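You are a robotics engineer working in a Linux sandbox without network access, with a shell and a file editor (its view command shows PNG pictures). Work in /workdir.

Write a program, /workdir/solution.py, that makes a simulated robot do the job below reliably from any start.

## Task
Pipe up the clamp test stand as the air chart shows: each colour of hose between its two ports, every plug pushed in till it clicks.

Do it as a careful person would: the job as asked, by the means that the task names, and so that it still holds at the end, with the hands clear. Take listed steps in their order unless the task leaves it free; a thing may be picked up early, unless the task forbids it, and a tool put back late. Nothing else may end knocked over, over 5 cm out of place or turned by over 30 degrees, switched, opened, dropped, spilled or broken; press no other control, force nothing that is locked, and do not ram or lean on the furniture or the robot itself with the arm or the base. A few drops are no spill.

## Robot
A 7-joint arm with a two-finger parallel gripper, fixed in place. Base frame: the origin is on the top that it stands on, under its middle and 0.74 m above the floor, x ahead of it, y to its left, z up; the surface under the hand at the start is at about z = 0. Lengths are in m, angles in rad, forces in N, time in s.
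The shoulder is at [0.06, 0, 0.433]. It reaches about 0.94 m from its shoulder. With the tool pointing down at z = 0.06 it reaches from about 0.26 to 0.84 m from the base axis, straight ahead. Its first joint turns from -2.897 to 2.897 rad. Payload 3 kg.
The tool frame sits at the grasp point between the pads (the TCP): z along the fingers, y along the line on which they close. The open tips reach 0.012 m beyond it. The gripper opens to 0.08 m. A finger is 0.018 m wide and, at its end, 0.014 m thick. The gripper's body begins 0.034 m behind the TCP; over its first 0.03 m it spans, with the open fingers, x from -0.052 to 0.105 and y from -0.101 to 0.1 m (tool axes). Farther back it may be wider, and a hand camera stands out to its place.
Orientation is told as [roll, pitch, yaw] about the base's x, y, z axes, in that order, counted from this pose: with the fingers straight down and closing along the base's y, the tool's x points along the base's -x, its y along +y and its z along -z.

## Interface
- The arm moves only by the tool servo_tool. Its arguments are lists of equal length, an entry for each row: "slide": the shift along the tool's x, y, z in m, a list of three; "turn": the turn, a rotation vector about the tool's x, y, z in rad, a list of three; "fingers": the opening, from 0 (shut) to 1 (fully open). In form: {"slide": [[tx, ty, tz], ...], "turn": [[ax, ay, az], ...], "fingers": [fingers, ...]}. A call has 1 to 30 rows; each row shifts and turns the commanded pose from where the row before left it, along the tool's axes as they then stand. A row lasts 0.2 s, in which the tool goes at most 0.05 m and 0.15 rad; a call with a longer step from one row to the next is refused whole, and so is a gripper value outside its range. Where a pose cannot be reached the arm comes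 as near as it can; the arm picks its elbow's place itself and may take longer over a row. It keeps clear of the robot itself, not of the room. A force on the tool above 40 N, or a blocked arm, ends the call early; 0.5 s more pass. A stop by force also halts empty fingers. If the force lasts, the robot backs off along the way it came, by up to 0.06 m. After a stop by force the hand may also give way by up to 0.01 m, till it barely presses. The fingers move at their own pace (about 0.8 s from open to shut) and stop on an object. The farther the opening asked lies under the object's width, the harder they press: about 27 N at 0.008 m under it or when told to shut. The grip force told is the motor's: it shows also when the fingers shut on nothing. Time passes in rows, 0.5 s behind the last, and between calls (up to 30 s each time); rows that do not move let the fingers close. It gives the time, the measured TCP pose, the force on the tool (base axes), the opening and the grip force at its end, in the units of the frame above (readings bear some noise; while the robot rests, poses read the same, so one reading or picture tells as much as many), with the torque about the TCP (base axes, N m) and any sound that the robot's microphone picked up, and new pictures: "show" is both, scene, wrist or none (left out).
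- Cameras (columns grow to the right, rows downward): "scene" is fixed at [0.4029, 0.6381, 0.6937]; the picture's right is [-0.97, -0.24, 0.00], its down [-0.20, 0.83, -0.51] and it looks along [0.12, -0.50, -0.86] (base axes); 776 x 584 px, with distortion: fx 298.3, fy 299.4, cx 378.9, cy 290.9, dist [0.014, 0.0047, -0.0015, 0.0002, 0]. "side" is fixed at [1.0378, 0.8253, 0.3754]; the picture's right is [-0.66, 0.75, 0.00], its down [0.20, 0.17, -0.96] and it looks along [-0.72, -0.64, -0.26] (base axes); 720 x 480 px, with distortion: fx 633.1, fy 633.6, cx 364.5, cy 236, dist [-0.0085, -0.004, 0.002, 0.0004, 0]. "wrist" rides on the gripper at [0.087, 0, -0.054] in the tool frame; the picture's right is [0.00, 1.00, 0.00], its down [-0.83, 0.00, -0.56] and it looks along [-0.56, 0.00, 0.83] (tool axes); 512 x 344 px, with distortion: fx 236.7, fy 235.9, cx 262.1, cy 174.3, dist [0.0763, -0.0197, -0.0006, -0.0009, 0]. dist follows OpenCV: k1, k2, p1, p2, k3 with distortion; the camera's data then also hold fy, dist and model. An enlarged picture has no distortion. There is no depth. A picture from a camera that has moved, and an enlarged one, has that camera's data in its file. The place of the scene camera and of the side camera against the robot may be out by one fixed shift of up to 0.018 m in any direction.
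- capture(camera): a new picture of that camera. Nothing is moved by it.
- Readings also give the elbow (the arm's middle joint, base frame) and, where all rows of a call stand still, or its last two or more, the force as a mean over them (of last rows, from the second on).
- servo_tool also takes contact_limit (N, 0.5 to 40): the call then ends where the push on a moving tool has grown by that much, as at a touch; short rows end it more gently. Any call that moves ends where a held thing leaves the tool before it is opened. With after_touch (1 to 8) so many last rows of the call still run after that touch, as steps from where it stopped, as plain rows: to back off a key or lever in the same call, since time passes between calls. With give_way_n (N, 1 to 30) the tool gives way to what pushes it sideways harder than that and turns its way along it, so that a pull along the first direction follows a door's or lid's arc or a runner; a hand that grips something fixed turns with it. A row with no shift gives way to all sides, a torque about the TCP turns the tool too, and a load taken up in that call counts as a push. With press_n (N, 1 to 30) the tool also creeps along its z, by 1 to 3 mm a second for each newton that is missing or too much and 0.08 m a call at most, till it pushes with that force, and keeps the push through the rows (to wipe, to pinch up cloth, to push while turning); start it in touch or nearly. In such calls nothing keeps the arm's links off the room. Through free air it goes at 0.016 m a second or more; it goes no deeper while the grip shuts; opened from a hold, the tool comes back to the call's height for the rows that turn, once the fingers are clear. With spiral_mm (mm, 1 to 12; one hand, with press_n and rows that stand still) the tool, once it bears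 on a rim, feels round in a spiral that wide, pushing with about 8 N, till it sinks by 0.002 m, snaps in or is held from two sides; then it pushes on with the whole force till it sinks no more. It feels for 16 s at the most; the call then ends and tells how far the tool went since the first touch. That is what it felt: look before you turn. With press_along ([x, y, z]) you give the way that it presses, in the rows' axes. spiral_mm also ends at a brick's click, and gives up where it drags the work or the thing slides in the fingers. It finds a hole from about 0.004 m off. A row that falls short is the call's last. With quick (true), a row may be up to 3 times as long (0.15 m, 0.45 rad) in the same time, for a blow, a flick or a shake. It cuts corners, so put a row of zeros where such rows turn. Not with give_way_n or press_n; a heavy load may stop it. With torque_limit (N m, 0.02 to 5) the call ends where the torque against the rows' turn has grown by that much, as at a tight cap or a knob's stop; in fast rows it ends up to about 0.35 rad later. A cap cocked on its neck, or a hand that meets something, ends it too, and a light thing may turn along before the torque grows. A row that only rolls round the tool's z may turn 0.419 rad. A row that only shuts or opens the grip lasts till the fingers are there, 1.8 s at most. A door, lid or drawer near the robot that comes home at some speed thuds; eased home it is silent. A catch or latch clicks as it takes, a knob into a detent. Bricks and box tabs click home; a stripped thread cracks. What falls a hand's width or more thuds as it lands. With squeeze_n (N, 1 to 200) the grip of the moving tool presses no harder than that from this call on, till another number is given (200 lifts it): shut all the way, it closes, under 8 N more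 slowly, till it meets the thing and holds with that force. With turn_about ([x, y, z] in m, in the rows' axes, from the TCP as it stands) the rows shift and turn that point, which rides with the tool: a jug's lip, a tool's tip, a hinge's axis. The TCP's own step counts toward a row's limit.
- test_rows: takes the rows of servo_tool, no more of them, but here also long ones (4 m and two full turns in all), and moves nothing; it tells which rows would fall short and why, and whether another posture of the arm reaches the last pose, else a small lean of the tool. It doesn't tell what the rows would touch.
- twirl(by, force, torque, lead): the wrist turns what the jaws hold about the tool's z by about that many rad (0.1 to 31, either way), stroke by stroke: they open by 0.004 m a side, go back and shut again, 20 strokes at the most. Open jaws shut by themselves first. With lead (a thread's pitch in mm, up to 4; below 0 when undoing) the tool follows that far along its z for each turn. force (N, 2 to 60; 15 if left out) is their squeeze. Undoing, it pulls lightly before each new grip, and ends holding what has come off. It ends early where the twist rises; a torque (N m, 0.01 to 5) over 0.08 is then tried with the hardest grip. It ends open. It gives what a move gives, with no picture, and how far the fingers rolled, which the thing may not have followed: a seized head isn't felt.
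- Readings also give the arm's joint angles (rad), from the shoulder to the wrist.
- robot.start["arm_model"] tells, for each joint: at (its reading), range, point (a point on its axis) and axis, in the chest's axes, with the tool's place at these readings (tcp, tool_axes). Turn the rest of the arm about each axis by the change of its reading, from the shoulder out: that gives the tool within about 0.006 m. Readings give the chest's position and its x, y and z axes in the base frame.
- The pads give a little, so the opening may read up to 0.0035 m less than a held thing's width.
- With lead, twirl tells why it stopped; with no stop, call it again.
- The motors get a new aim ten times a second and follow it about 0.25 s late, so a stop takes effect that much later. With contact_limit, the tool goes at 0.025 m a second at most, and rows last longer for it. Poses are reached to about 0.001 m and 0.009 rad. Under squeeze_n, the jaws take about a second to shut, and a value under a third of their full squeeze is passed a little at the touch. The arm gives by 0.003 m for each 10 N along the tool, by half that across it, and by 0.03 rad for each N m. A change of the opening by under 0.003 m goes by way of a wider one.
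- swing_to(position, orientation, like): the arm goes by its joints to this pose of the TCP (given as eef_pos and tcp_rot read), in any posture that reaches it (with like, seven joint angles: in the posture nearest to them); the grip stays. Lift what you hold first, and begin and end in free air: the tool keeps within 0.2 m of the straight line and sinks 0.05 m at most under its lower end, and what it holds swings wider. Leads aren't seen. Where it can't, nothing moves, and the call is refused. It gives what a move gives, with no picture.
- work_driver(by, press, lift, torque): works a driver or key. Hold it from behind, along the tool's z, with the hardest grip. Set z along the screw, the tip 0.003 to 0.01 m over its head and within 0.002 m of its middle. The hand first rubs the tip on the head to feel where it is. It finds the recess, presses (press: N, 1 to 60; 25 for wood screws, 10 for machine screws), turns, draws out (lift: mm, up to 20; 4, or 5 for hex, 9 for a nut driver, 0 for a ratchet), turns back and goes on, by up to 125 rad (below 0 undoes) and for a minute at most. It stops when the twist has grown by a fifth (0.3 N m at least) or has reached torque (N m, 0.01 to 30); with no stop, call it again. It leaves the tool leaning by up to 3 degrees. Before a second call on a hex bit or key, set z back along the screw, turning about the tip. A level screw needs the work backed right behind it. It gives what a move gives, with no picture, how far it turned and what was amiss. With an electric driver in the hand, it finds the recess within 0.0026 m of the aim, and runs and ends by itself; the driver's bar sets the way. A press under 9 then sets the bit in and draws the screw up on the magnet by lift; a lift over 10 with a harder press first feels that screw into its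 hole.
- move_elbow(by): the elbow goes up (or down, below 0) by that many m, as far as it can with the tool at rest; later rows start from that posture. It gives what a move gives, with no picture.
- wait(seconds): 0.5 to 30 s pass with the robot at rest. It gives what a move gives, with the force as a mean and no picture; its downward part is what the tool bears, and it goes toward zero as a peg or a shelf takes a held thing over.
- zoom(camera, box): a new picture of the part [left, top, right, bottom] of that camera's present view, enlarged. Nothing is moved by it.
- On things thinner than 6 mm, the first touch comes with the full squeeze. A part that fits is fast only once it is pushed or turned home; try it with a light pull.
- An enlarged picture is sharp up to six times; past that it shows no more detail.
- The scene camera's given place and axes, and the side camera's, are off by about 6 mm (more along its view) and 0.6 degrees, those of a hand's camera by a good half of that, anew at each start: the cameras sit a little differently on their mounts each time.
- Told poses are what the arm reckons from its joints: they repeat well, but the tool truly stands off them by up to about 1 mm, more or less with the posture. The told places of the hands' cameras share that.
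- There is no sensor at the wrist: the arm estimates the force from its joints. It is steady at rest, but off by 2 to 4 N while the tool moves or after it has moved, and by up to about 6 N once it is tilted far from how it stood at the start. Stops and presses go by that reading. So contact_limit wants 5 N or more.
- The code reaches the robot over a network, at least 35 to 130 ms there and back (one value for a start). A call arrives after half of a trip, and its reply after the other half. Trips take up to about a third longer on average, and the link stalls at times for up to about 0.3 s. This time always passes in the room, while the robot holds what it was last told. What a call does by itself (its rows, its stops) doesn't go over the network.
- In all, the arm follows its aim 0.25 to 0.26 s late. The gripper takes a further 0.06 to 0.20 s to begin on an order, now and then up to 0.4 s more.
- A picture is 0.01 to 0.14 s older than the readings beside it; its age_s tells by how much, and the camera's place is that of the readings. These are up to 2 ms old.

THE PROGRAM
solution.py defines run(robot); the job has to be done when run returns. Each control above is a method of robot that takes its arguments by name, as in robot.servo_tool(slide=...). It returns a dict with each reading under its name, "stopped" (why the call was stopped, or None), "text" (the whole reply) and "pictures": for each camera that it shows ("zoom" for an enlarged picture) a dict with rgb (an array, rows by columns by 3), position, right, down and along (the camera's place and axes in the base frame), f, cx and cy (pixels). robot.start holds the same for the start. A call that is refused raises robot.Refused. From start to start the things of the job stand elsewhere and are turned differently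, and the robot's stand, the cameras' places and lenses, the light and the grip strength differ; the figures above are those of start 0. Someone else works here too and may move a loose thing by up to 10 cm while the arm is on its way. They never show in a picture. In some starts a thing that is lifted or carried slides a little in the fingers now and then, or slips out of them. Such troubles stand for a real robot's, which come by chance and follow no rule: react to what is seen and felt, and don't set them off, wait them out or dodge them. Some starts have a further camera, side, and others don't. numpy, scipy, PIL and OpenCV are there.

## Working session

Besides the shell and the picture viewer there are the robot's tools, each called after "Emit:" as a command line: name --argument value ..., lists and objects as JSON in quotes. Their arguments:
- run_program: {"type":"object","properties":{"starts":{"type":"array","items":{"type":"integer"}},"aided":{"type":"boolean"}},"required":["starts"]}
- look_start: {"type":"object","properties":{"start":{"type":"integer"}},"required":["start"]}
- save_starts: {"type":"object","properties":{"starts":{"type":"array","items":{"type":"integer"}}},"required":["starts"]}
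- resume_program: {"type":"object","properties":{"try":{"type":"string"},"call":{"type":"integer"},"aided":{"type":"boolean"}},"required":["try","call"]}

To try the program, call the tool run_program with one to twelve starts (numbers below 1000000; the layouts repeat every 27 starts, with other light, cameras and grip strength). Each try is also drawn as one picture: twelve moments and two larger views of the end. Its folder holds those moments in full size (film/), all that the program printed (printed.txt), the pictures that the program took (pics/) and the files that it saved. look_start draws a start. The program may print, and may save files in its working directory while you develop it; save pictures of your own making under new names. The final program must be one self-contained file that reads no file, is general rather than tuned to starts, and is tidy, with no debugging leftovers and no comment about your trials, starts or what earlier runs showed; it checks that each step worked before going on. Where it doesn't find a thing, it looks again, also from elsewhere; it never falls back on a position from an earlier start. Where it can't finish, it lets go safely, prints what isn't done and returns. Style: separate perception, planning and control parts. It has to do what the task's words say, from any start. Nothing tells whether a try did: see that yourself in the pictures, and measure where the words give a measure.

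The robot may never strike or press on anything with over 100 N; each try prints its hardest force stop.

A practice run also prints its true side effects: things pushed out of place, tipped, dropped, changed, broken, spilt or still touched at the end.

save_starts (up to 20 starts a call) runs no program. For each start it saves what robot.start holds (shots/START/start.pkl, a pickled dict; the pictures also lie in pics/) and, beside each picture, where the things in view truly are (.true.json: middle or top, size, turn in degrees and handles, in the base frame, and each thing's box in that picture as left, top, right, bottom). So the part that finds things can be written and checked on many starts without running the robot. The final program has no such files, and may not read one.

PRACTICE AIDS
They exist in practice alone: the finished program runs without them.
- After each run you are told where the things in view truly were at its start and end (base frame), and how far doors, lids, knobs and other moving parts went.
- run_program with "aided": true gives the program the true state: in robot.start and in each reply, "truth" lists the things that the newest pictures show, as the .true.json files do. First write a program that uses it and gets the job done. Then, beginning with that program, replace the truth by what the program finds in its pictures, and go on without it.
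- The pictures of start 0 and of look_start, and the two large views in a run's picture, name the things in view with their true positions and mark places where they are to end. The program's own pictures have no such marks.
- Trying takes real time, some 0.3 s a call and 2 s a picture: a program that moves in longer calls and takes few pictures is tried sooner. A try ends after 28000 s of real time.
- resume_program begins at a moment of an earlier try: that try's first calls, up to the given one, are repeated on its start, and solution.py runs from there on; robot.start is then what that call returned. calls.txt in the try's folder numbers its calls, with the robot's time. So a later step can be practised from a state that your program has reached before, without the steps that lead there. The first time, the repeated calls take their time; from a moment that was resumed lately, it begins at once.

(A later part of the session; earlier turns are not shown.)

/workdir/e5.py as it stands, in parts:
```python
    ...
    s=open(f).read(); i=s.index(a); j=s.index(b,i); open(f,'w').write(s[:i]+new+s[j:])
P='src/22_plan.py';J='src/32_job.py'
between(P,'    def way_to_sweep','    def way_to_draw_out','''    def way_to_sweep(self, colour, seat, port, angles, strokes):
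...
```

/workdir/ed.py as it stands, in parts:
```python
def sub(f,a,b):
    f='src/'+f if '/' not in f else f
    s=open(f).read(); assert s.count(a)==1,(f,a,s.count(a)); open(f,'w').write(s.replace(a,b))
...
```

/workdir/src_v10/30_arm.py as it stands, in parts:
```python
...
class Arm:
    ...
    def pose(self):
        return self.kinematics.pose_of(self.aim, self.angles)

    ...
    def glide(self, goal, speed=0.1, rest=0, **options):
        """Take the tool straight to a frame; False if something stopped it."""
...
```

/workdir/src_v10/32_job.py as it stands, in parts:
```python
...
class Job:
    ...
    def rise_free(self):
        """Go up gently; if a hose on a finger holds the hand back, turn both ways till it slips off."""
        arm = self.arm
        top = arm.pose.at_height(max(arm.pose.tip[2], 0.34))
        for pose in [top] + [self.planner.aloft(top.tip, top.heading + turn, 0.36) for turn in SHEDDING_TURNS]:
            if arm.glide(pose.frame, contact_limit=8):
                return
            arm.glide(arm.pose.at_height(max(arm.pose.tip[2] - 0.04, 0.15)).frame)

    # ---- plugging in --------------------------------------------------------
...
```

```bash
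cd /workdir && python - <<'EOF'
from ed import *
sub('32_job.py','''            if arm.glide(pose.frame, contact_limit=8):
                return
''','''            arm.glide(pose.frame, contact_limit=8)
            if not arm.reading["stopped"]:
                return
''')
EOF
for a in "187 1,7" "186 2,3,9" "193 6,11" "177 8"; do set -- $a; echo == $1; python st.py 040_start$1 $2 'fit|enter|next_grasp|!!' | sed -E 's/Part\(.*\) moved/moved/' | cut -c1-130; done
```

```text
== 187
 46.3 c70 < next_grasp . -> Grasp(12.1 yellow Pose([0.7489 0.3889 0.016 ] h372 l45.0) plug tail 0.00)
 58.2 c76 fit 1 plug_edges q0.64 moved [-0.6982 0.3817 0.0353] tool [-29.4 -0.5 39.9] ang 46.3 1.5
 66.1 c81 fit 2 plug_edges q0.74 moved [-0.1257 -0.3155 0.0587] tool [-0.8 0.3 11.8] ang 45.0 0.2
 66.1 c81 fit 3 plug_edges q0.74 moved [-0.0939 -0.3121 0.1986] tool [-0.7 0.3 11.8] ang 45.2 0.2
 105.0 c97 fit 4 plug_edges q0.52 moved [ 0.259 -0.0135 -0.3128] tool [-0.3 0.4 11.8] ang 45.0 0.9
 105.0 c97 fit 5 plug_edges q0.64 moved [ 2.9132 1.4805 -0.7271] tool [ 2.1 0.3 10. ] ang 49.4 0.5
 105.0 c97 fit 6 port_edges q0.41 moved [ 0.9267 -0.7099 0.4428] tool [23.1 1.4 34.8] ang -134.8 0.0
 108.6 c99 < enter . -> 0.011
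 110.7 c102 fit 7 plug_edges q0.52 moved [ 0.1647 -0.1116 -0.4473] tool [ 2.5 0.5 10.2] ang 49.3 0.3
 110.7 c102 fit 8 plug_edges q0.62 moved [-1.6855 -1.6468 0.3548] tool [ 0.4 0.5 11.5] ang 45.2 0.3
 110.7 c102 fit 9 port_edges q0.43 moved [ 1.1256 -0.8049 0.0488] tool [27.9 0.5 32. ] ang -130.6 0.0
 115.0 c104 < enter . -> 0.011
 117.1 c107 fit 10 plug_edges q0.48 moved [ 0.5537 -0.8055 -0.7393] tool [ 3.1 1.4 10.7] ang 49.3 -0.1
 117.1 c107 fit 11 plug_edges q0.63 moved [-1.6334 -2.7187 0.1387] tool [ 0.6 1.4 12.3] ang 44.0 -0.3
 117.1 c107 fit 12 port_edges q0.51 moved [ 1.1992 -0.855 0.607 ] tool [26.4 0.6 33. ] ang -130.7 0.0
 120.6 c109 < enter . -> 0.011
 122.7 c112 fit 13 plug_edges q0.51 moved [-0.3003 0.3884 0.9519] tool [-0.1 1. 11.6] ang 44.0 -0.0
 122.7 c112 fit 14 plug_edges q0.65 moved [2.4229 0.3693 0.9592] tool [ 1.5 1. 10. ] ang 49.9 0.1
 122.7 c112 fit 15 port_edges q0.45 moved [ 1.1863 -0.8454 -0.0467] tool [25.5 1.4 35.6] ang -136.0 0.0
 126.4 c114 < enter . -> 0.008
 141.5 c127 fit 16 plug_edges q0.44 moved [-0.463 0.3652 1.317 ] tool [0.4 0.4 9.3] ang 49.9 0.3
 141.5 c127 fit 17 plug_edges q0.64 moved [-2.0479 -1.8249 2.917 ] tool [-2.4 0.5 10.2] ang 50.3 0.3
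 141.5 c127 fit 18 port_edges q0.38 moved [ 0.3871 -1.0657 0.4458] tool [24.2 0.7 34.4] ang -130.1 0.0
 145.1 c129 < enter . -> 0.012
 147.1 c132 fit 19 plug_edges q0.49 moved [ 0.2926 -0.1149 -0.6496] tool [-1.8 0.7 10.5] ang 50.1 -0.1
 147.1 c132 fit 20 plug_edges q0.67 moved [ 1.234 -0.0649 -0.7403] tool [-1.2 0.7 9.9] ang 47.5 -0.0
 147.1 c132 fit 21 port_edges q0.44 moved [ 1.0027 -0.892 0.0482] tool [21.9 0.6 33.9] ang -129.7 0.0
 150.8 c134 < enter . -> 0.012
 153.0 c137 fit 22 plug_edges q0.65 moved [ 0.2589 -0.3753 -0.0172] tool [-1.2 1.2 9.9] ang 47.6 -0.1
 153.0 c137 fit 23 plug_edges q0.66 moved [ 0.7206 -0.9172 -0.0422] tool [-1.1 1.2 9.8] ang 47.9 -0.2
 153.0 c137 fit 24 port_edges q0.42 moved [ 0.9488 -0.8618 0.1596] tool [25.6 0.7 30.1] ang -132.5 -0.0
 156.7 c139 < enter . -> 0.008
 595.9 c466 < next_grasp . -> Grasp(2.2 green Pose([0.5183 0.3468 0.0158] h54 l45.0) plug tail 0.00)
 611.8 c472 fit 49 plug_edges q0.61 moved [ 0.5102 -0.0886 -0.0156] tool [-28.9 2.1 40.2] ang 46.8 12.3
 619.8 c477 fit 50 plug_edges q0.68 moved [ 1.4587 -0.2158 -0.1109] tool [ 0.3 1.3 12.6] ang 49.2 4.1
 619.8 c477 fit 51 plug_edges q0.71 moved [ 1.4439 -0.3089 -0.4886] tool [-0. 1.3 12.8] ang 49.2 3.9
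 630.5 c484 fit 52 plug_edges q0.67 moved [-0.4279 -0.0448 -1.113 ] tool [ 0.8 0.9 13.6] ang 49.2 3.9
 630.5 c484 fit 53 plug_edges q0.75 moved [ 0.8867 -1.0736 -0.8008] tool [-0.1 0.9 14.1] ang 48.0 3.9
 630.5 c484 fit 54 port_edges q0.53 moved [ 0.8198 -0.5938 0.1274] tool [24.9 2.2 35.1] ang -130.8 0.0
 634.4 c486 < enter . -> 0.011
 636.5 c489 fit 55 plug_edges q0.73 moved [-0.0197 -0.0986 0.2101] tool [ 0.6 0.9 13.5] ang 49.2 1.6
 636.5 c489 fit 56 plug_edges q0.72 moved [ 0.8884 -0.5163 0.3398] tool [ 0.2 0.9 13.7] ang 49.0 1.6
 636.5 c489 fit 57 port_edges q0.44 moved [ 0.824 -0.2174 -0.2971] tool [26.7 0.9 35.5] ang -130.8 -0.0
 640.3 c491 < enter . -> 0.008
== 186
 150.7 c140 < next_grasp . -> Grasp(0.8 black Pose([0.6431 0.3055 0.0166] h123 l35.0) plug tail 0.00)
 162.0 c145 fit 7 plug_edges q0.67 moved [ 0.7479 -0.6481 1.6986] tool [-23.5 0.3 42.9] ang 49.4 -1.6
 170.1 c150 fit 8 plug_edges q0.73 moved [-0.0136 -0.695 -0.0066] tool [-1.1 -0.4 11.7] ang 45.1 -0.4
 170.1 c150 fit 9 plug_edges q0.77 moved [-0.0552 -0.6231 0.1631] tool [-1. -0.4 11.6] ang 45.8 -0.4
 180.2 c157 fit 10 plug_edges q0.60 moved [ 0.3015 0.3905 -0.634 ] tool [-0.5 0.1 12. ] ang 46.0 -0.3
 180.2 c157 fit 11 plug_edges q0.63 moved [-0.0814 0.21 -0.6967] tool [-0.3 0.1 11.9] ang 46.8 -0.3
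 180.2 c157 fit 12 port_edges q0.48 moved [-0.1187 -0.093 0.286 ] tool [22.8 -0.5 34.7] ang -134.2 0.0
 183.8 c159 < enter . -> 0.013
 185.8 c162 fit 13 plug_edges q0.64 moved [-0.2245 -0.2974 -0.4256] tool [-0.2 -0.3 12.3] ang 46.2 -0.3
 185.8 c162 fit 14 plug_edges q0.67 moved [-0.0989 -0.2699 -0.4271] tool [-0.3 -0.3 12.4] ang 46.8 -0.4
 185.8 c162 fit 15 port_edges q0.45 moved [-0.3672 -0.0773 0.2438] tool [23.8 -0.1 35.2] ang -134.0 0.0
 189.4 c164 < enter . -> 0.013
 191.5 c167 fit 16 plug_edges q0.63 moved [ 0.0074 -0.0049 0.0283] tool [-0.2 -0.3 12.3] ang 46.4 0.0
 191.5 c167 fit 17 plug_edges q0.70 moved [-1.1962 0.6374 -0.3963] tool [ 1. -0.4 11.7] ang 48.3 0.2
 191.5 c167 fit 18 port_edges q0.40 moved [-0.2324 -0.1453 0.4276] tool [22.6 -0.2 36.7] ang -133.8 0.0
 195.2 c169 < enter . -> 0.008
 234.4 c209 < next_grasp . -> Grasp(13.4 yellow Pose([0.7428 0.2635 0.016 ] h342 l41.0) plug tail 0.00)
 245.0 c214 fit 19 plug_edges q0.69 moved [-0.171 0.0277 -0.0367] tool [-26.4 -1.6 42. ] ang 50.5 -12.3
 253.2 c219 fit 20 plug_edges q0.73 moved [ 1.0128 -0.4074 -0.0503] tool [ 0.7 0.1 12.8] ang 49.0 -3.1
 253.2 c219 fit 21 plug_edges q0.76 moved [ 0.921 -0.382 -0.4284] tool [ 0.3 0.1 13. ] ang 48.7 -3.1
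 293.1 c234 fit 22 plug_edges q0.26 moved [ 0.0374 -0.1111 0.5254] tool [-0.1 0.2 12.7] ang 48.9 -2.6
 293.1 c234 fit 23 plug_edges q0.65 moved [-1.0141 -0.4794 -2.7953] tool [ 1.7 -0.1 15.7] ang 51.1 -2.1
 293.1 c234 fit 24 port_edges q0.43 moved [-0.1708 0.2853 0.547 ] tool [25.1 -0.2 34.8] ang -131.3 0.0
 297.0 c236 < enter . -> 0.012
 299.2 c239 fit 25 plug_edges q0.48 moved [-0.1785 -0.0121 -0.0287] tool [ 1.6 -0.2 15.9] ang 51.2 -2.4
 299.2 c239 fit 26 plug_edges q0.59 moved [-0.8466 -0.2666 0.1552] tool [ 1. -0.2 16.3] ang 50.7 -2.4
 299.2 c239 fit 27 port_edges q0.47 moved [-0.3729 -0.1311 0.617 ] tool [27.5 0.1 37. ] ang -128.9 -0.0
 303.3 c241 < enter . -> 0.007
 730.6 c542 < next_grasp . -> Grasp(10.8 blue Pose([0.179 0.2907 0.0158] h171 l45.0) plug tail 0.00)
 741.5 c548 fit 46 plug_edges q0.65 moved [ 4.9004 -0.6117 0.5806] tool [-32.1 1.8 36.2] ang 45.1 9.9
 749.3 c553 fit 47 plug_edges q0.79 moved [-0.1472 -0.726 0.0161] tool [ 0.1 -0.7 12. ] ang 49.1 -0.3
 749.3 c553 fit 48 plug_edges q0.80 moved [-0.2014 -0.7 0.1871] tool [ 0.2 -0.7 11.9] ang 49.4 -0.3
 783.6 c568 fit 49 plug_edges q0.39 moved [ 0.0918 -0.2324 0.3804] tool [-0.1 -0.5 11.6] ang 49.4 0.2
 783.6 c568 fit 50 plug_edges q0.77 moved [-1.9905 -0.6891 0.1777] tool [-1.3 -0.3 13.3] ang 53.8 -0.2
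 783.6 c568 fit 51 port_edges q0.52 moved [0.0005 0.1889 0.5937] tool [25.3 -0.9 33.2] ang -130.6 0.0
 783.6 c568 !! plug_in the plug has moved too far in the fingers
== 193
 448.5 c354 < next_grasp . -> Grasp(10.6 black Pose([0.6697 0.2637 0.016 ] h357 l41.0) plug tail 0.00)
 459.8 c360 fit 25 plug_edges q0.73 moved [-0.3421 -0.2754 0.0686] tool [-26.3 0.3 42. ] ang 50.0 0.2
 467.4 c365 fit 26 plug_edges q0.76 moved [-0.0479 -0.4712 -0.1748] tool [-0. 0.5 12.2] ang 49.1 0.1
 467.4 c365 fit 27 plug_edges q0.77 moved [-0.0944 -0.4742 -0.3888] tool [-0.2 0.5 12.3] ang 49.0 0.1
 507.1 c381 fit 28 plug_edges q0.71 moved [ 0.238 0.4776 -0.3972] tool [ 0.1 1. 12.5] ang 49.1 -0.4
 507.1 c381 fit 29 plug_edges q0.74 moved [ 0.222 1.0164 -0.5009] tool [ 0.4 1. 12.4] ang 50.3 -0.4
 507.1 c381 fit 30 port_edges q0.60 moved [0.2808 1.4725 0.1115] tool [25.3 1.9 33.9] ang -131.0 0.0
 510.6 c383 < enter . -> 0.014
 512.6 c386 fit 31 plug_edges q0.27 moved [0.2951 0.2388 1.0041] tool [-0.7 1.4 12. ] ang 49.1 0.5
 512.6 c386 fit 32 plug_edges q0.73 moved [ 3.927 -0.6397 -2.1252] tool [-0.7 1.3 16.8] ang 47.1 1.6
 512.6 c386 fit 33 port_edges q0.50 moved [0.236 1.0593 0.0823] tool [25.4 0.6 34.6] ang -130.9 0.0
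 516.2 c388 < enter . -> 0.008
 844.9 c651 < next_grasp . -> Grasp(10.0 red Pose([0.5651 0.3567 0.016 ] h372 l45.0) plug tail 0.00)
 855.7 c657 fit 52 plug_edges q0.69 moved [-0.0833 -0.5335 -0.0673] tool [-29.2 0.5 40.2] ang 46.4 0.1
 863.6 c662 fit 53 plug_edges q0.83 moved [-0.1985 -0.1091 -0.062 ] tool [-0.9 0.1 11.9] ang 45.0 0.0
 863.6 c662 fit 54 plug_edges q0.83 moved [-0.203 -0.1111 -0.0868] tool [-1. 0.1 12. ] ang 45.0 0.0
 906.2 c677 fit 55 plug_edges q0.49 moved [ 0.2974 0.4855 -0.1899] tool [-0.8 0.6 12.1] ang 45.1 -0.1
 906.2 c677 fit 56 plug_edges q0.73 moved [-0.0849 0.8903 -0.3672] tool [-0.3 0.7 11.8] ang 46.5 -0.4
 906.2 c677 fit 57 port_edges q0.47 moved [0.6096 0.7189 0.2063] tool [22.5 1. 35.6] ang -135.0 0.0
 909.6 c679 < enter . -> 0.011
 911.7 c682 fit 58 plug_edges q0.67 moved [-0.047 -0.2649 -0.3323] tool [-0.1 0.4 12.1] ang 46.6 -0.4
 911.7 c682 fit 59 plug_edges q0.75 moved [ 0.5142 0.1221 -0.2986] tool [-0.3 0.4 12.3] ang 47.5 -0.4
 911.7 c682 fit 60 port_edges q0.50 moved [0.4175 0.7815 0.4685] tool [23.9 0.6 34.6] ang -133.5 0.0
 915.3 c684 < enter . -> 0.009
== 177
 617.6 c464 < next_grasp . -> Grasp(0.9 red Pose([0.5942 0.3137 0.0233] h378 l15.0) plug tail 0.00)
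 629.0 c469 fit 31 plug_edges q0.73 moved [-1.6679 -0.7109 0.8434] tool [-12.6 0.2 49.4] ang 50.0 1.6
 636.9 c474 fit 32 plug_edges q0.50 moved [-1.3016 -0.712 0.3132] tool [-2. 0.3 11.2] ang 44.9 0.4
 636.9 c474 fit 33 plug_edges q0.81 moved [-2.6924 -1.6554 -3.2067] tool [-4.7 0.8 14. ] ang 59.1 -1.2
 647.1 c482 fit 34 plug_edges q0.67 moved [-0.6408 0.2375 -0.6758] tool [-4.1 0.2 14.3] ang 59.2 -1.0
 647.1 c482 fit 35 plug_edges q0.77 moved [ 0.6786 1.5085 -1.4389] tool [-2.6 0.2 13.3] ang 61.1 -0.9
 647.1 c482 fit 36 port_edges q0.54 moved [ 0.0313 0.067 -0.2344] tool [24.3 0.8 31.3] ang -120.9 -0.0
 651.0 c484 < enter . -> 0.008
 668.1 c498 fit 37 plug_edges q0.39 moved [ 0.6022 -0.2311 -0.961 ] tool [-3.3 0.8 14.8] ang 59.2 -0.6
 668.1 c498 fit 38 plug_edges q0.80 moved [ 0.5911 -0.0921 -3.7236] tool [-0.8 0.6 16.1] ang 63.6 0.1
 668.1 c498 fit 39 port_edges q0.53 moved [ 0.1533 -0.0739 0.3574] tool [24.1 0.3 31.3] ang -120.8 0.0
 671.9 c500 < enter . -> 0.008
 697.0 c517 fit 40 plug_edges q0.51 moved [-0.5302 0.2284 0.5471] tool [-1.3 0. 15.9] ang 63.7 0.8
 697.0 c517 fit 41 plug_edges q0.71 moved [-0.0725 -0.0809 2.882 ] tool [-3.5 -0. 15. ] ang 67.1 0.8
 697.0 c517 fit 42 port_edges q0.46 moved [ 1.4166 -0.487 -0.2211] tool [29.7 1.9 31.3] ang -116.4 -0.0
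 697.0 c517 !! plug_in the plug has moved too far in the fingers
```

```bash
cd /workdir && cat build.sh && ./build.sh && wc solution.py && awk 'length>120' solution.py | head && python -c "import ast;ast.parse(open('solution.py').read())" && sed -n 1,420p solution.py
```

```text
#!/bin/bash
cd /workdir; cat src/[0-8]*.py > sol.py; cp sol.py solution.py
for f in "$@"; do cat $f >> solution.py; done
 1845 10403 90869 solution.py
"""Pipe up the clamp test stand as its air chart shows.

The plugs lie flat and the ports face up.  So a plug is taken with the hand
leaning 45 degrees over its hose and put in with the hand leaning 45 degrees
the other way; in both poses the hand camera sees the plug from the side.

Parts: known shapes, perception, planning, control.  Units are m, N and, for
the hand's heading and lean, degrees.
"""
import itertools
from contextlib import suppress
from dataclasses import dataclass, replace
from functools import lru_cache

import cv2
import numpy as np
from scipy import ndimage
from scipy.optimize import least_squares, linear_sum_assignment
from scipy.sparse.csgraph import connected_components, dijkstra, minimum_spanning_tree
from scipy.spatial import cKDTree
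from scipy.spatial.transform import Rotation

# =============================================================================
# Known shapes.  The stand's frame lies on the bench under the middle valve
# port, x along the row of valve ports and y toward the bench's front edge.
# =============================================================================

UP = np.array([0.0, 0.0, 1.0])
COLOURS = ("red", "blue", "black", "green", "yellow")

PORTS = {
    "valve SUPPLY": (0.084, 0.0, 0.0585),
    "valve GRIP": (0.042, 0.0, 0.0585),
    "valve FREE": (0.0, 0.0, 0.0585),
    "valve LIFT": (-0.042, 0.0, 0.0585),
    "valve DROP": (-0.084, 0.0, 0.0585),
    "regulator AIR": (0.212, 0.006, 0.0585),
    "clamp CLOSE": (0.143, -0.086, 0.0705),
    "clamp OPEN": (0.232, -0.086, 0.0705),
    "pin unit UP": (-0.153, -0.061, 0.0705),
    "pin unit DOWN": (-0.242, -0.061, 0.0705),
}
PORT_TOPS = np.array(list(PORTS.values()))
PORT_RADIUS = 0.009
# A hose at one of these ports is in the hand's way at the others.
CROWDS = {"clamp CLOSE": {"clamp OPEN"}, "regulator AIR": {"clamp OPEN", "clamp CLOSE"},
          "pin unit UP": {"pin unit DOWN"}}

# Boxes are (x from, x to, y from, y to, z from, z to).
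PLATE = (-0.328, 0.328, -0.116, 0.047, 0.0, 0.010)
FITTINGS = (
    (-0.108, 0.108, -0.018, 0.034, 0.0, 0.042),     # valve block
    (-0.096, 0.054, -0.086, -0.018, 0.0, 0.050),    # solenoids
    (0.192, 0.276, -0.006, 0.038, 0.0, 0.042),      # regulator
    (0.244, 0.276, 0.0, 0.032, 0.0, 0.066),         # its knob
    (0.126, 0.249, -0.099, -0.053, 0.0, 0.054),     # clamp cylinder
    (0.249, 0.290, -0.096, -0.056, 0.0, 0.078),     # clamp head
    (0.270, 0.330, -0.085, -0.067, 0.07, 0.110),    # clamp lever
    (-0.259, -0.136, -0.073, -0.029, 0.0, 0.054),   # pin unit
    (-0.320, -0.259, -0.063, -0.037, 0.0, 0.045),   # its pin
    (0.276, 0.345, -0.005, 0.024, 0.0, 0.032),      # supply line
    (0.328, 0.360, -0.400, 0.005, 0.0, 0.024),
)
UNDER_LEVER = (0.285, 0.42, -0.20, -0.06, 0.0, 0.20)     # a hose seen here may have slipped under it
ROUND_LEVER = ((0.40, 0.03, 0.18), (0.38, -0.05, 0.28), (0.24, -0.02, 0.34))
BENCH_FRONT = 0.28                  # the bench's edge, in the stand's frame
CHART_FRONT = -0.12                 # the chart's foot stays behind the plate
ELBOW_LIMIT = -0.26                 # farther back, the elbow nears the wall and its lamp
STAND_BULK = (-0.26, 0.33, -0.20, 0.02, 0.0, 0.09)      # all that the wrist has to stay over

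# The robot's own mounting, in the base frame.
ROBOT_MOUNT = (
    (-0.24, 0.150, -0.18, 0.236, 0.0, 0.101),       # platform
    (-0.14, 0.135, -0.10, 0.150, 0.0, 0.30),        # foot
    (-0.23, -0.13, 0.09, 0.190, 0.1, 1.0),          # camera pole
)

# A plug, measured from its middle toward its nose.
PLUG_HALF = 0.0225
PLUG_REST = 0.007                   # height of its axis when it lies flat
SHOULDER = 0.0095                   # the face that seats on the port
STEM = PLUG_HALF - SHOULDER
COLLAR_AT = -0.015
HEX_RADIUS = 0.00804
HEX_SPAN = (-0.00745, 0.0087)
HOSE_LENGTH = 0.40
HOSE_RADIUS = 0.002

# The hand, in the tool's frame.  Its blocks run between two rectangles (x from, to, y from, to, z).
HAND_CAMERA = np.array([0.087, 0.0, -0.054])
FULL_OPENING = 0.08
ELBOW_RADIUS, WRIST_RADIUS = 0.09, 0.05
WRIST_SPAN = np.array([-0.01, 0.03, 0.07])      # along the sixth joint's axis
HAND_BLOCKS = (
    ((-0.018, 0.018, -0.101, 0.101, -0.034), (-0.028, 0.028, -0.101, 0.101, -0.107)),   # body
    ((-0.052, -0.030, -0.016, 0.016, -0.045), (-0.052, -0.030, -0.016, 0.016, -0.081)),  # cable box
    ((0.094, 0.096, -0.012, 0.012, -0.049), (0.074, 0.108, -0.012, 0.012, -0.066)),     # camera
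    ((0.074, 0.108, -0.012, 0.012, -0.066), (0.020, 0.070, -0.012, 0.012, -0.100)),     # its stalk
    ((-0.044, 0.044, -0.044, 0.044, -0.107), (-0.044, 0.044, -0.044, 0.044, -0.160)),   # wrist
)


def unit(v):
    return v / np.linalg.norm(v, axis=-1, keepdims=True)


def rotation(vector):
    return Rotation.from_rotvec(vector).as_matrix()


def heading_vector(degrees):
    a = np.radians(degrees)
    return np.stack([np.cos(a), np.sin(a), np.zeros_like(a)], -1)


def heading_of(v):
    return np.degrees(np.arctan2(v[..., 1], v[..., 0]))


def box_distance(points, boxes):
    """Distance of points from the nearest of some boxes."""
    x, y, z = np.moveaxis(np.asarray(points), -1, 0).copy()
    return np.sqrt(np.min([(x - x.clip(x0, x1)) ** 2 + (y - y.clip(y0, y1)) ** 2 + (z - z.clip(z0, z1)) ** 2
                           for x0, x1, y0, y1, z0, z1 in boxes], axis=0))


@dataclass
class Frame:
    """A place and three axes (the columns of `axes`)."""
    origin: np.ndarray
    axes: np.ndarray

    def to_base(self, points):
        return np.asarray(points) @ self.axes.T + self.origin

    def to_local(self, points):
        return (np.asarray(points) - self.origin) @ self.axes

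    def shifted(self, by):
        return Frame(self.origin + by, self.axes)


@dataclass
class Part:
    """A plug or a port: its middle, its axis and a mark of its roll."""
    centre: np.ndarray
    axis: np.ndarray
    flat: np.ndarray

    def moved(self, step):
        turn = rotation(step[3:])
        return Part(self.centre + step[:3], turn @ self.axis, turn @ self.flat)

    def within(self, frame):
        return Part(frame.to_local(self.centre), self.axis @ frame.axes, self.flat @ frame.axes)

    def carried_by(self, frame):
        return Part(frame.to_base(self.centre), frame.axes @ self.axis, frame.axes @ self.flat)

    def point(self, along):
        return self.centre + np.multiply.outer(along, self.axis)


def post_distance(points, tops):
    """Distance of points from the nearest of some posts as thick as a port."""
    offset = np.asarray(points)[..., None, :] - tops
    sideways = np.hypot(offset[..., 0], offset[..., 1]) - PORT_RADIUS
    return np.hypot(np.maximum(sideways, 0), np.maximum(offset[..., 2], 0)).min(-1)


# =============================================================================
# Perception
# =============================================================================

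class Picture:
    """An enlarged, hence undistorted, picture with its camera."""

    def __init__(self, data, mount=np.zeros(6)):
        self.rgb = np.asarray(data["rgb"], np.float32)
        self.f = float(data["f"])
        self.middle = np.array([data["cx"], data["cy"]], float)
        axes = np.column_stack([data["right"], data["down"], data["along"]])
        self.told = Frame(np.array(data["position"], float), Rotation.from_matrix(axes).as_matrix())
        self.remount(mount)

    def remount(self, mount):
        """Correct the told camera pose by a shift and a turn in its own axes."""
        self.camera = Frame(self.told.to_base(mount[:3]), self.told.axes @ rotation(mount[3:]))
        self.eye = self.camera.origin

    def project(self, points):
        local = self.camera.to_local(points)
        return self.middle + self.f * local[..., :2] / np.maximum(local[..., 2:], 1e-6)

    def rays(self, pixels):
        flat = (np.asarray(pixels) - self.middle) / self.f
        return flat @ self.camera.axes[:, :2].T + self.camera.axes[:, 2]

    def scale(self, point):
        """Pixels to the metre at a point."""
        return self.f / self.camera.to_local(point)[2]

    def shows(self, points):
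        pixels = self.project(points)
        return np.all((pixels > 1) & (pixels < np.array(self.rgb.shape[1::-1]) - 2), -1)

    def colours_at(self, points):
        return lookup(self.rgb, self.project(points))


def lookup(image, pixels):
    """Bilinear samples of an image at a two-dimensional array of pixels."""
    return cv2.remap(image, np.asarray(pixels, np.float32), None, cv2.INTER_LINEAR,
                     borderMode=cv2.BORDER_REPLICATE)


def plane_grid(xs, ys, z):
    x, y = np.meshgrid(xs, ys)
    return np.stack([x, y, np.full_like(x, z)], -1)


def disc(radius):
    return cv2.getStructuringElement(cv2.MORPH_ELLIPSE, (2 * radius + 1, 2 * radius + 1))


# ---- the stand --------------------------------------------------------------

def centre_of_hole(picture, guess):
    """Fit a circle to the rim of a dark hole; None if it is no port's hole."""
    spokes = heading_vector(np.arange(0.0, 360.0, 10.0))
    radii = np.arange(0.0015, 0.0058, 0.0001)
    design = np.column_stack([spokes[:, :2], np.ones(len(spokes))])
    centre = guess.copy()
    for _ in range(2):
        grey = picture.colours_at(centre + spokes[:, None] * radii[:, None]).mean(-1)
        rise = np.maximum(np.diff(grey, axis=1), 1e-3) ** 3
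        rim = rise @ (radii[1:] - 0.00005) / rise.sum(1)
        circle = np.linalg.lstsq(design, rim, rcond=None)[0]
        centre[:2] += circle[:2]
    is_round = np.std(rim - design @ circle) < 0.00025
    return centre if is_round and 0.0033 < circle[2] < 0.0046 else None


def find_holes(picture):
    """Dark discs in bright rings, placed at the ports' mean height."""
    step, height = 0.0007, 0.064
    rows, columns = picture.rgb.shape[:2]
    rays = picture.rays([(0, 0), (columns, 0), (0, rows), (columns, rows)])
    corners = picture.eye + rays * (height - picture.eye[2]) / np.minimum(rays[:, 2:], -0.5)
    low, high = corners.min(0), corners.max(0)
    grid = plane_grid(np.arange(low[0], high[0], step), np.arange(low[1], high[1], step), height)
    grey = cv2.GaussianBlur(np.log(picture.colours_at(grid).mean(-1) + 10), (0, 0), 0.8)

    def ring(radius, count):
        shifts = np.rint(heading_vector(np.arange(count) * 360.0 / count) * radius / step)
        return np.array([np.roll(grey, (int(dy), int(dx)), (0, 1)) for dx, dy, _ in shifts])

    contrast = ring(0.0055, 16).min(0) - np.maximum(grey, ring(0.0021, 8).max(0))
    contrast *= ndimage.binary_erosion(picture.shows(grid), iterations=10)
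    peaks = (contrast == ndimage.maximum_filter(contrast, 11)) & (contrast > 0.15)
    centres = [centre_of_hole(picture, guess) for guess in grid[peaks]]
    return [centre for centre in centres if centre is not None]


def level_frame(x, y, yaw):
    return Frame(np.array([x, y, 0.0]), rotation(UP * yaw))


def locate_stand(pictures):
    """The stand's frame and the hand camera's mounting error, from the ports' holes.

    Returns None unless enough of the pattern of ports is seen.
    """
    seen = [(picture, hole) for picture in pictures for hole in find_holes(picture)]
    if len(seen) < 7:
        return None
    holes = np.array([hole for _, hole in seen])

    def gaps(place):
        return np.linalg.norm((holes[:, None] - level_frame(*place).to_base(PORT_TOPS))[..., :2], axis=2)

    guesses = [(*(hole - rotation(UP * yaw) @ port)[:2], yaw)
               for hole in holes for port in PORT_TOPS[1:4] for yaw in np.linspace(-0.5, 0.5, 21)]
    place = min(guesses, key=lambda guess: np.minimum(gaps(guess).min(0), 0.02).sum())
    matches = [(picture, picture.project(hole), gap.argmin())
               for (picture, hole), gap in zip(seen, gaps(place)) if gap.min() < 0.02]
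    if len({port for _, _, port in matches}) < 7:
        return None

    def misfit(x):
        for picture in pictures:
            picture.remount(x[3:])
        ports = level_frame(*x[:3]).to_base(PORT_TOPS)
        errors = [picture.project(ports[port]) - pixel for picture, pixel, port in matches]
        return np.concatenate(errors + [x[3:6] * 100, x[6:] * 50])

    start = np.concatenate([place, np.zeros(6)])
    rough = least_squares(misfit, start, loss="soft_l1", x_scale=0.01).x
    best = least_squares(misfit, rough, loss="cauchy", f_scale=3.0, x_scale=0.01).x
    if np.median(np.abs(misfit(best))) > 1.5:
        return None
    return level_frame(*best[:3]), best[3:]


# ---- exact poses of plugs and ports, from their edges -----------------------

def facing(part, eye):
    """Unit vectors across a part's axis, toward the eye and sideways, and the eye's distance."""
    toward = eye - part.centre
    toward = toward - (toward @ part.axis) * part.axis
    distance = np.linalg.norm(toward)
    return toward / distance, np.cross(part.axis, toward / distance), distance


def pieces(line):
    return np.stack([line[:-1], line[1:]], 1)


def flanks(part, eye, start, end, count):
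    """Both sides of a turned surface between two (along, radius) stations."""
    toward, side, distance = facing(part, eye)
    along, radius = np.linspace(start, end, count + 1).T
    middle = part.point(along) + np.outer(radius ** 2 / distance, toward)
    half = np.outer(radius * np.sqrt(np.maximum(1 - (radius / distance) ** 2, 0.01)), side)
    return [pieces(middle + half), pieces(middle - half)]


def arc(part, eye, along, radius, angles):
    toward, side, _ = facing(part, eye)
    spokes = heading_vector(np.asarray(angles, float))[:, :2] @ np.array([toward, side])
    return pieces(part.point(along) + radius * spokes)


def plug_edges(plug, eye):
    """The edges that a plug shows to the eye, as short straight pieces."""
    edges = (flanks(plug, eye, (0.0125, 0.00347), (0.0200, 0.00347), 3)
             + flanks(plug, eye, (0.0201, 0.0035), (0.0225, 0.00247), 1)
             + flanks(plug, eye, (-0.0194, 0.00668), (-0.0105, 0.00668), 3)
             + flanks(plug, eye, (-0.0220, 0.0047), (-0.0197, 0.0067), 1))
    from_nose = (eye - plug.point(PLUG_HALF)) @ plug.axis > 0
    edges.append(arc(plug, eye, PLUG_HALF, 0.0024, np.array([-55, 0, 55]) + 180 * from_nose))
    edges.append(arc(plug, eye, -0.01962, 0.0067, np.linspace(-60, 60, 5)))
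    across = np.array([plug.flat, np.cross(plug.axis, plug.flat)])
    normals = heading_vector(np.arange(6) * 60.0)[:, :2] @ across
    corners = heading_vector(np.arange(7) * 60.0 - 30)[:, :2] @ across * HEX_RADIUS
    shown = normals @ unit(eye - plug.centre) > 0.2
    for k in range(6):
        if shown[k] or shown[k - 1]:
            edges.append(pieces(plug.point(np.linspace(*HEX_SPAN, 4)) + corners[k]))
        if shown[k]:
            edges += [pieces(plug.point(end) + np.linspace(corners[k], corners[k + 1], 3))
                      for end in HEX_SPAN]
    return np.concatenate(edges)


def port_edges(port, eye):
    """The edges of a port's ring, seen from the side and a little above."""
    return np.concatenate(
        flanks(port, eye, (-0.0100, PORT_RADIUS), (-0.0020, PORT_RADIUS), 6)
        + flanks(port, eye, (-0.0018, PORT_RADIUS), (0.0, 0.0061), 2)
        + [arc(port, eye, 0.0, 0.0040, np.linspace(0, 360, 9)),
           arc(port, eye, 0.0, 0.0061, np.linspace(0, 360, 11))]
        + [arc(port, eye, along, PORT_RADIUS, np.linspace(-60, 60, 6)) for along in (-0.0018, -0.0110)])


class EdgeFitter:
    """Lays the edges of a known shape on those of a close picture."""

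    ALONG = np.linspace(0.1, 0.9, 7)[:, None]

    def __init__(self, picture, edges_of):
        self.picture, self.edges_of = picture, edges_of
        self.tone = np.log(picture.rgb + 25)

    def _pixels(self, edges):
        """Sample points on each piece, and the piece's normal, in the picture."""
        ends = self.picture.project(edges)
        run = ends[:, 1] - ends[:, 0]
        return ends[:, None, 0] + self.ALONG * run[:, None], unit(run[:, ::-1] * (1, -1) + 1e-9)

    def search(self, guesses, reach, keep):
        """Shift each guess across the view by up to `reach`; the best ones first."""
        picture = self.picture
        scale = picture.scale(guesses[0].centre)
        cell = 0.00025
        shrink = 1 / (cell * scale)
        small = cv2.resize(self.tone, None, fx=shrink, fy=shrink, interpolation=cv2.INTER_AREA)
        small = cv2.GaussianBlur(small, (0, 0), 0.8)
        gy, gx = np.gradient(small, axis=(0, 1))
        xx, xy, yy = (gx * gx).mean(-1), (gx * gy).mean(-1), (gy * gy).mean(-1)
        span = int(reach / cell)
        margin = 2 * span + 1
        double_angle = np.stack([xx - yy, 2 * xy]) / (xx + yy + 0.02 ** 2)
        double_angle = np.pad(double_angle, ((0, 0), (margin, margin), (margin, margin)))
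        limit = np.array(double_angle.shape[:0:-1]) - margin
        found = []
        for guess in guesses:
            points, normals = self._pixels(self.edges_of(guess, picture.eye))
            cells = np.rint((points[:, ::3] + 0.5) * shrink - 0.5).astype(int) + margin - span
            score = np.zeros((margin, margin), np.float32)
            for piece, (nx, ny) in zip(np.clip(cells, 0, limit), normals):
                window = sum(double_angle[:, y:y + margin, x:x + margin] for x, y in piece)
                score += (nx * nx - ny * ny) * window[0] + 2 * nx * ny * window[1]
            dy, dx = np.unravel_index(score.argmax(), score.shape)
            shift = picture.camera.axes[:, :2] @ (dx - span, dy - span) * cell
            found.append((score.max() / np.sqrt(len(normals)), replace(guess, centre=guess.centre + shift)))
        found.sort(key=lambda item: -item[0])
        return [part for _, part in found[:keep]]

    def _measure(self, edges, reach, scale):
        """For each piece: offset (m) to the strongest edge nearby, its strength, the normal."""
        points, normals = self._pixels(edges)
        step = 0.00005
        count = int(reach / step) + 6
        offsets = np.arange(-count, count + 1) * step
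        probes = points[:, :, None] + normals[:, None, None] * offsets[:, None] * scale
        profiles = lookup(self.tone, probes.reshape(-1, len(offsets), 2))
        profiles = profiles.reshape(len(edges), -1, len(offsets), 3).mean(1)
        slope = ndimage.gaussian_filter1d(profiles, 1.6, axis=1, order=1)
        slope = np.sqrt((slope ** 2).mean(-1))
```

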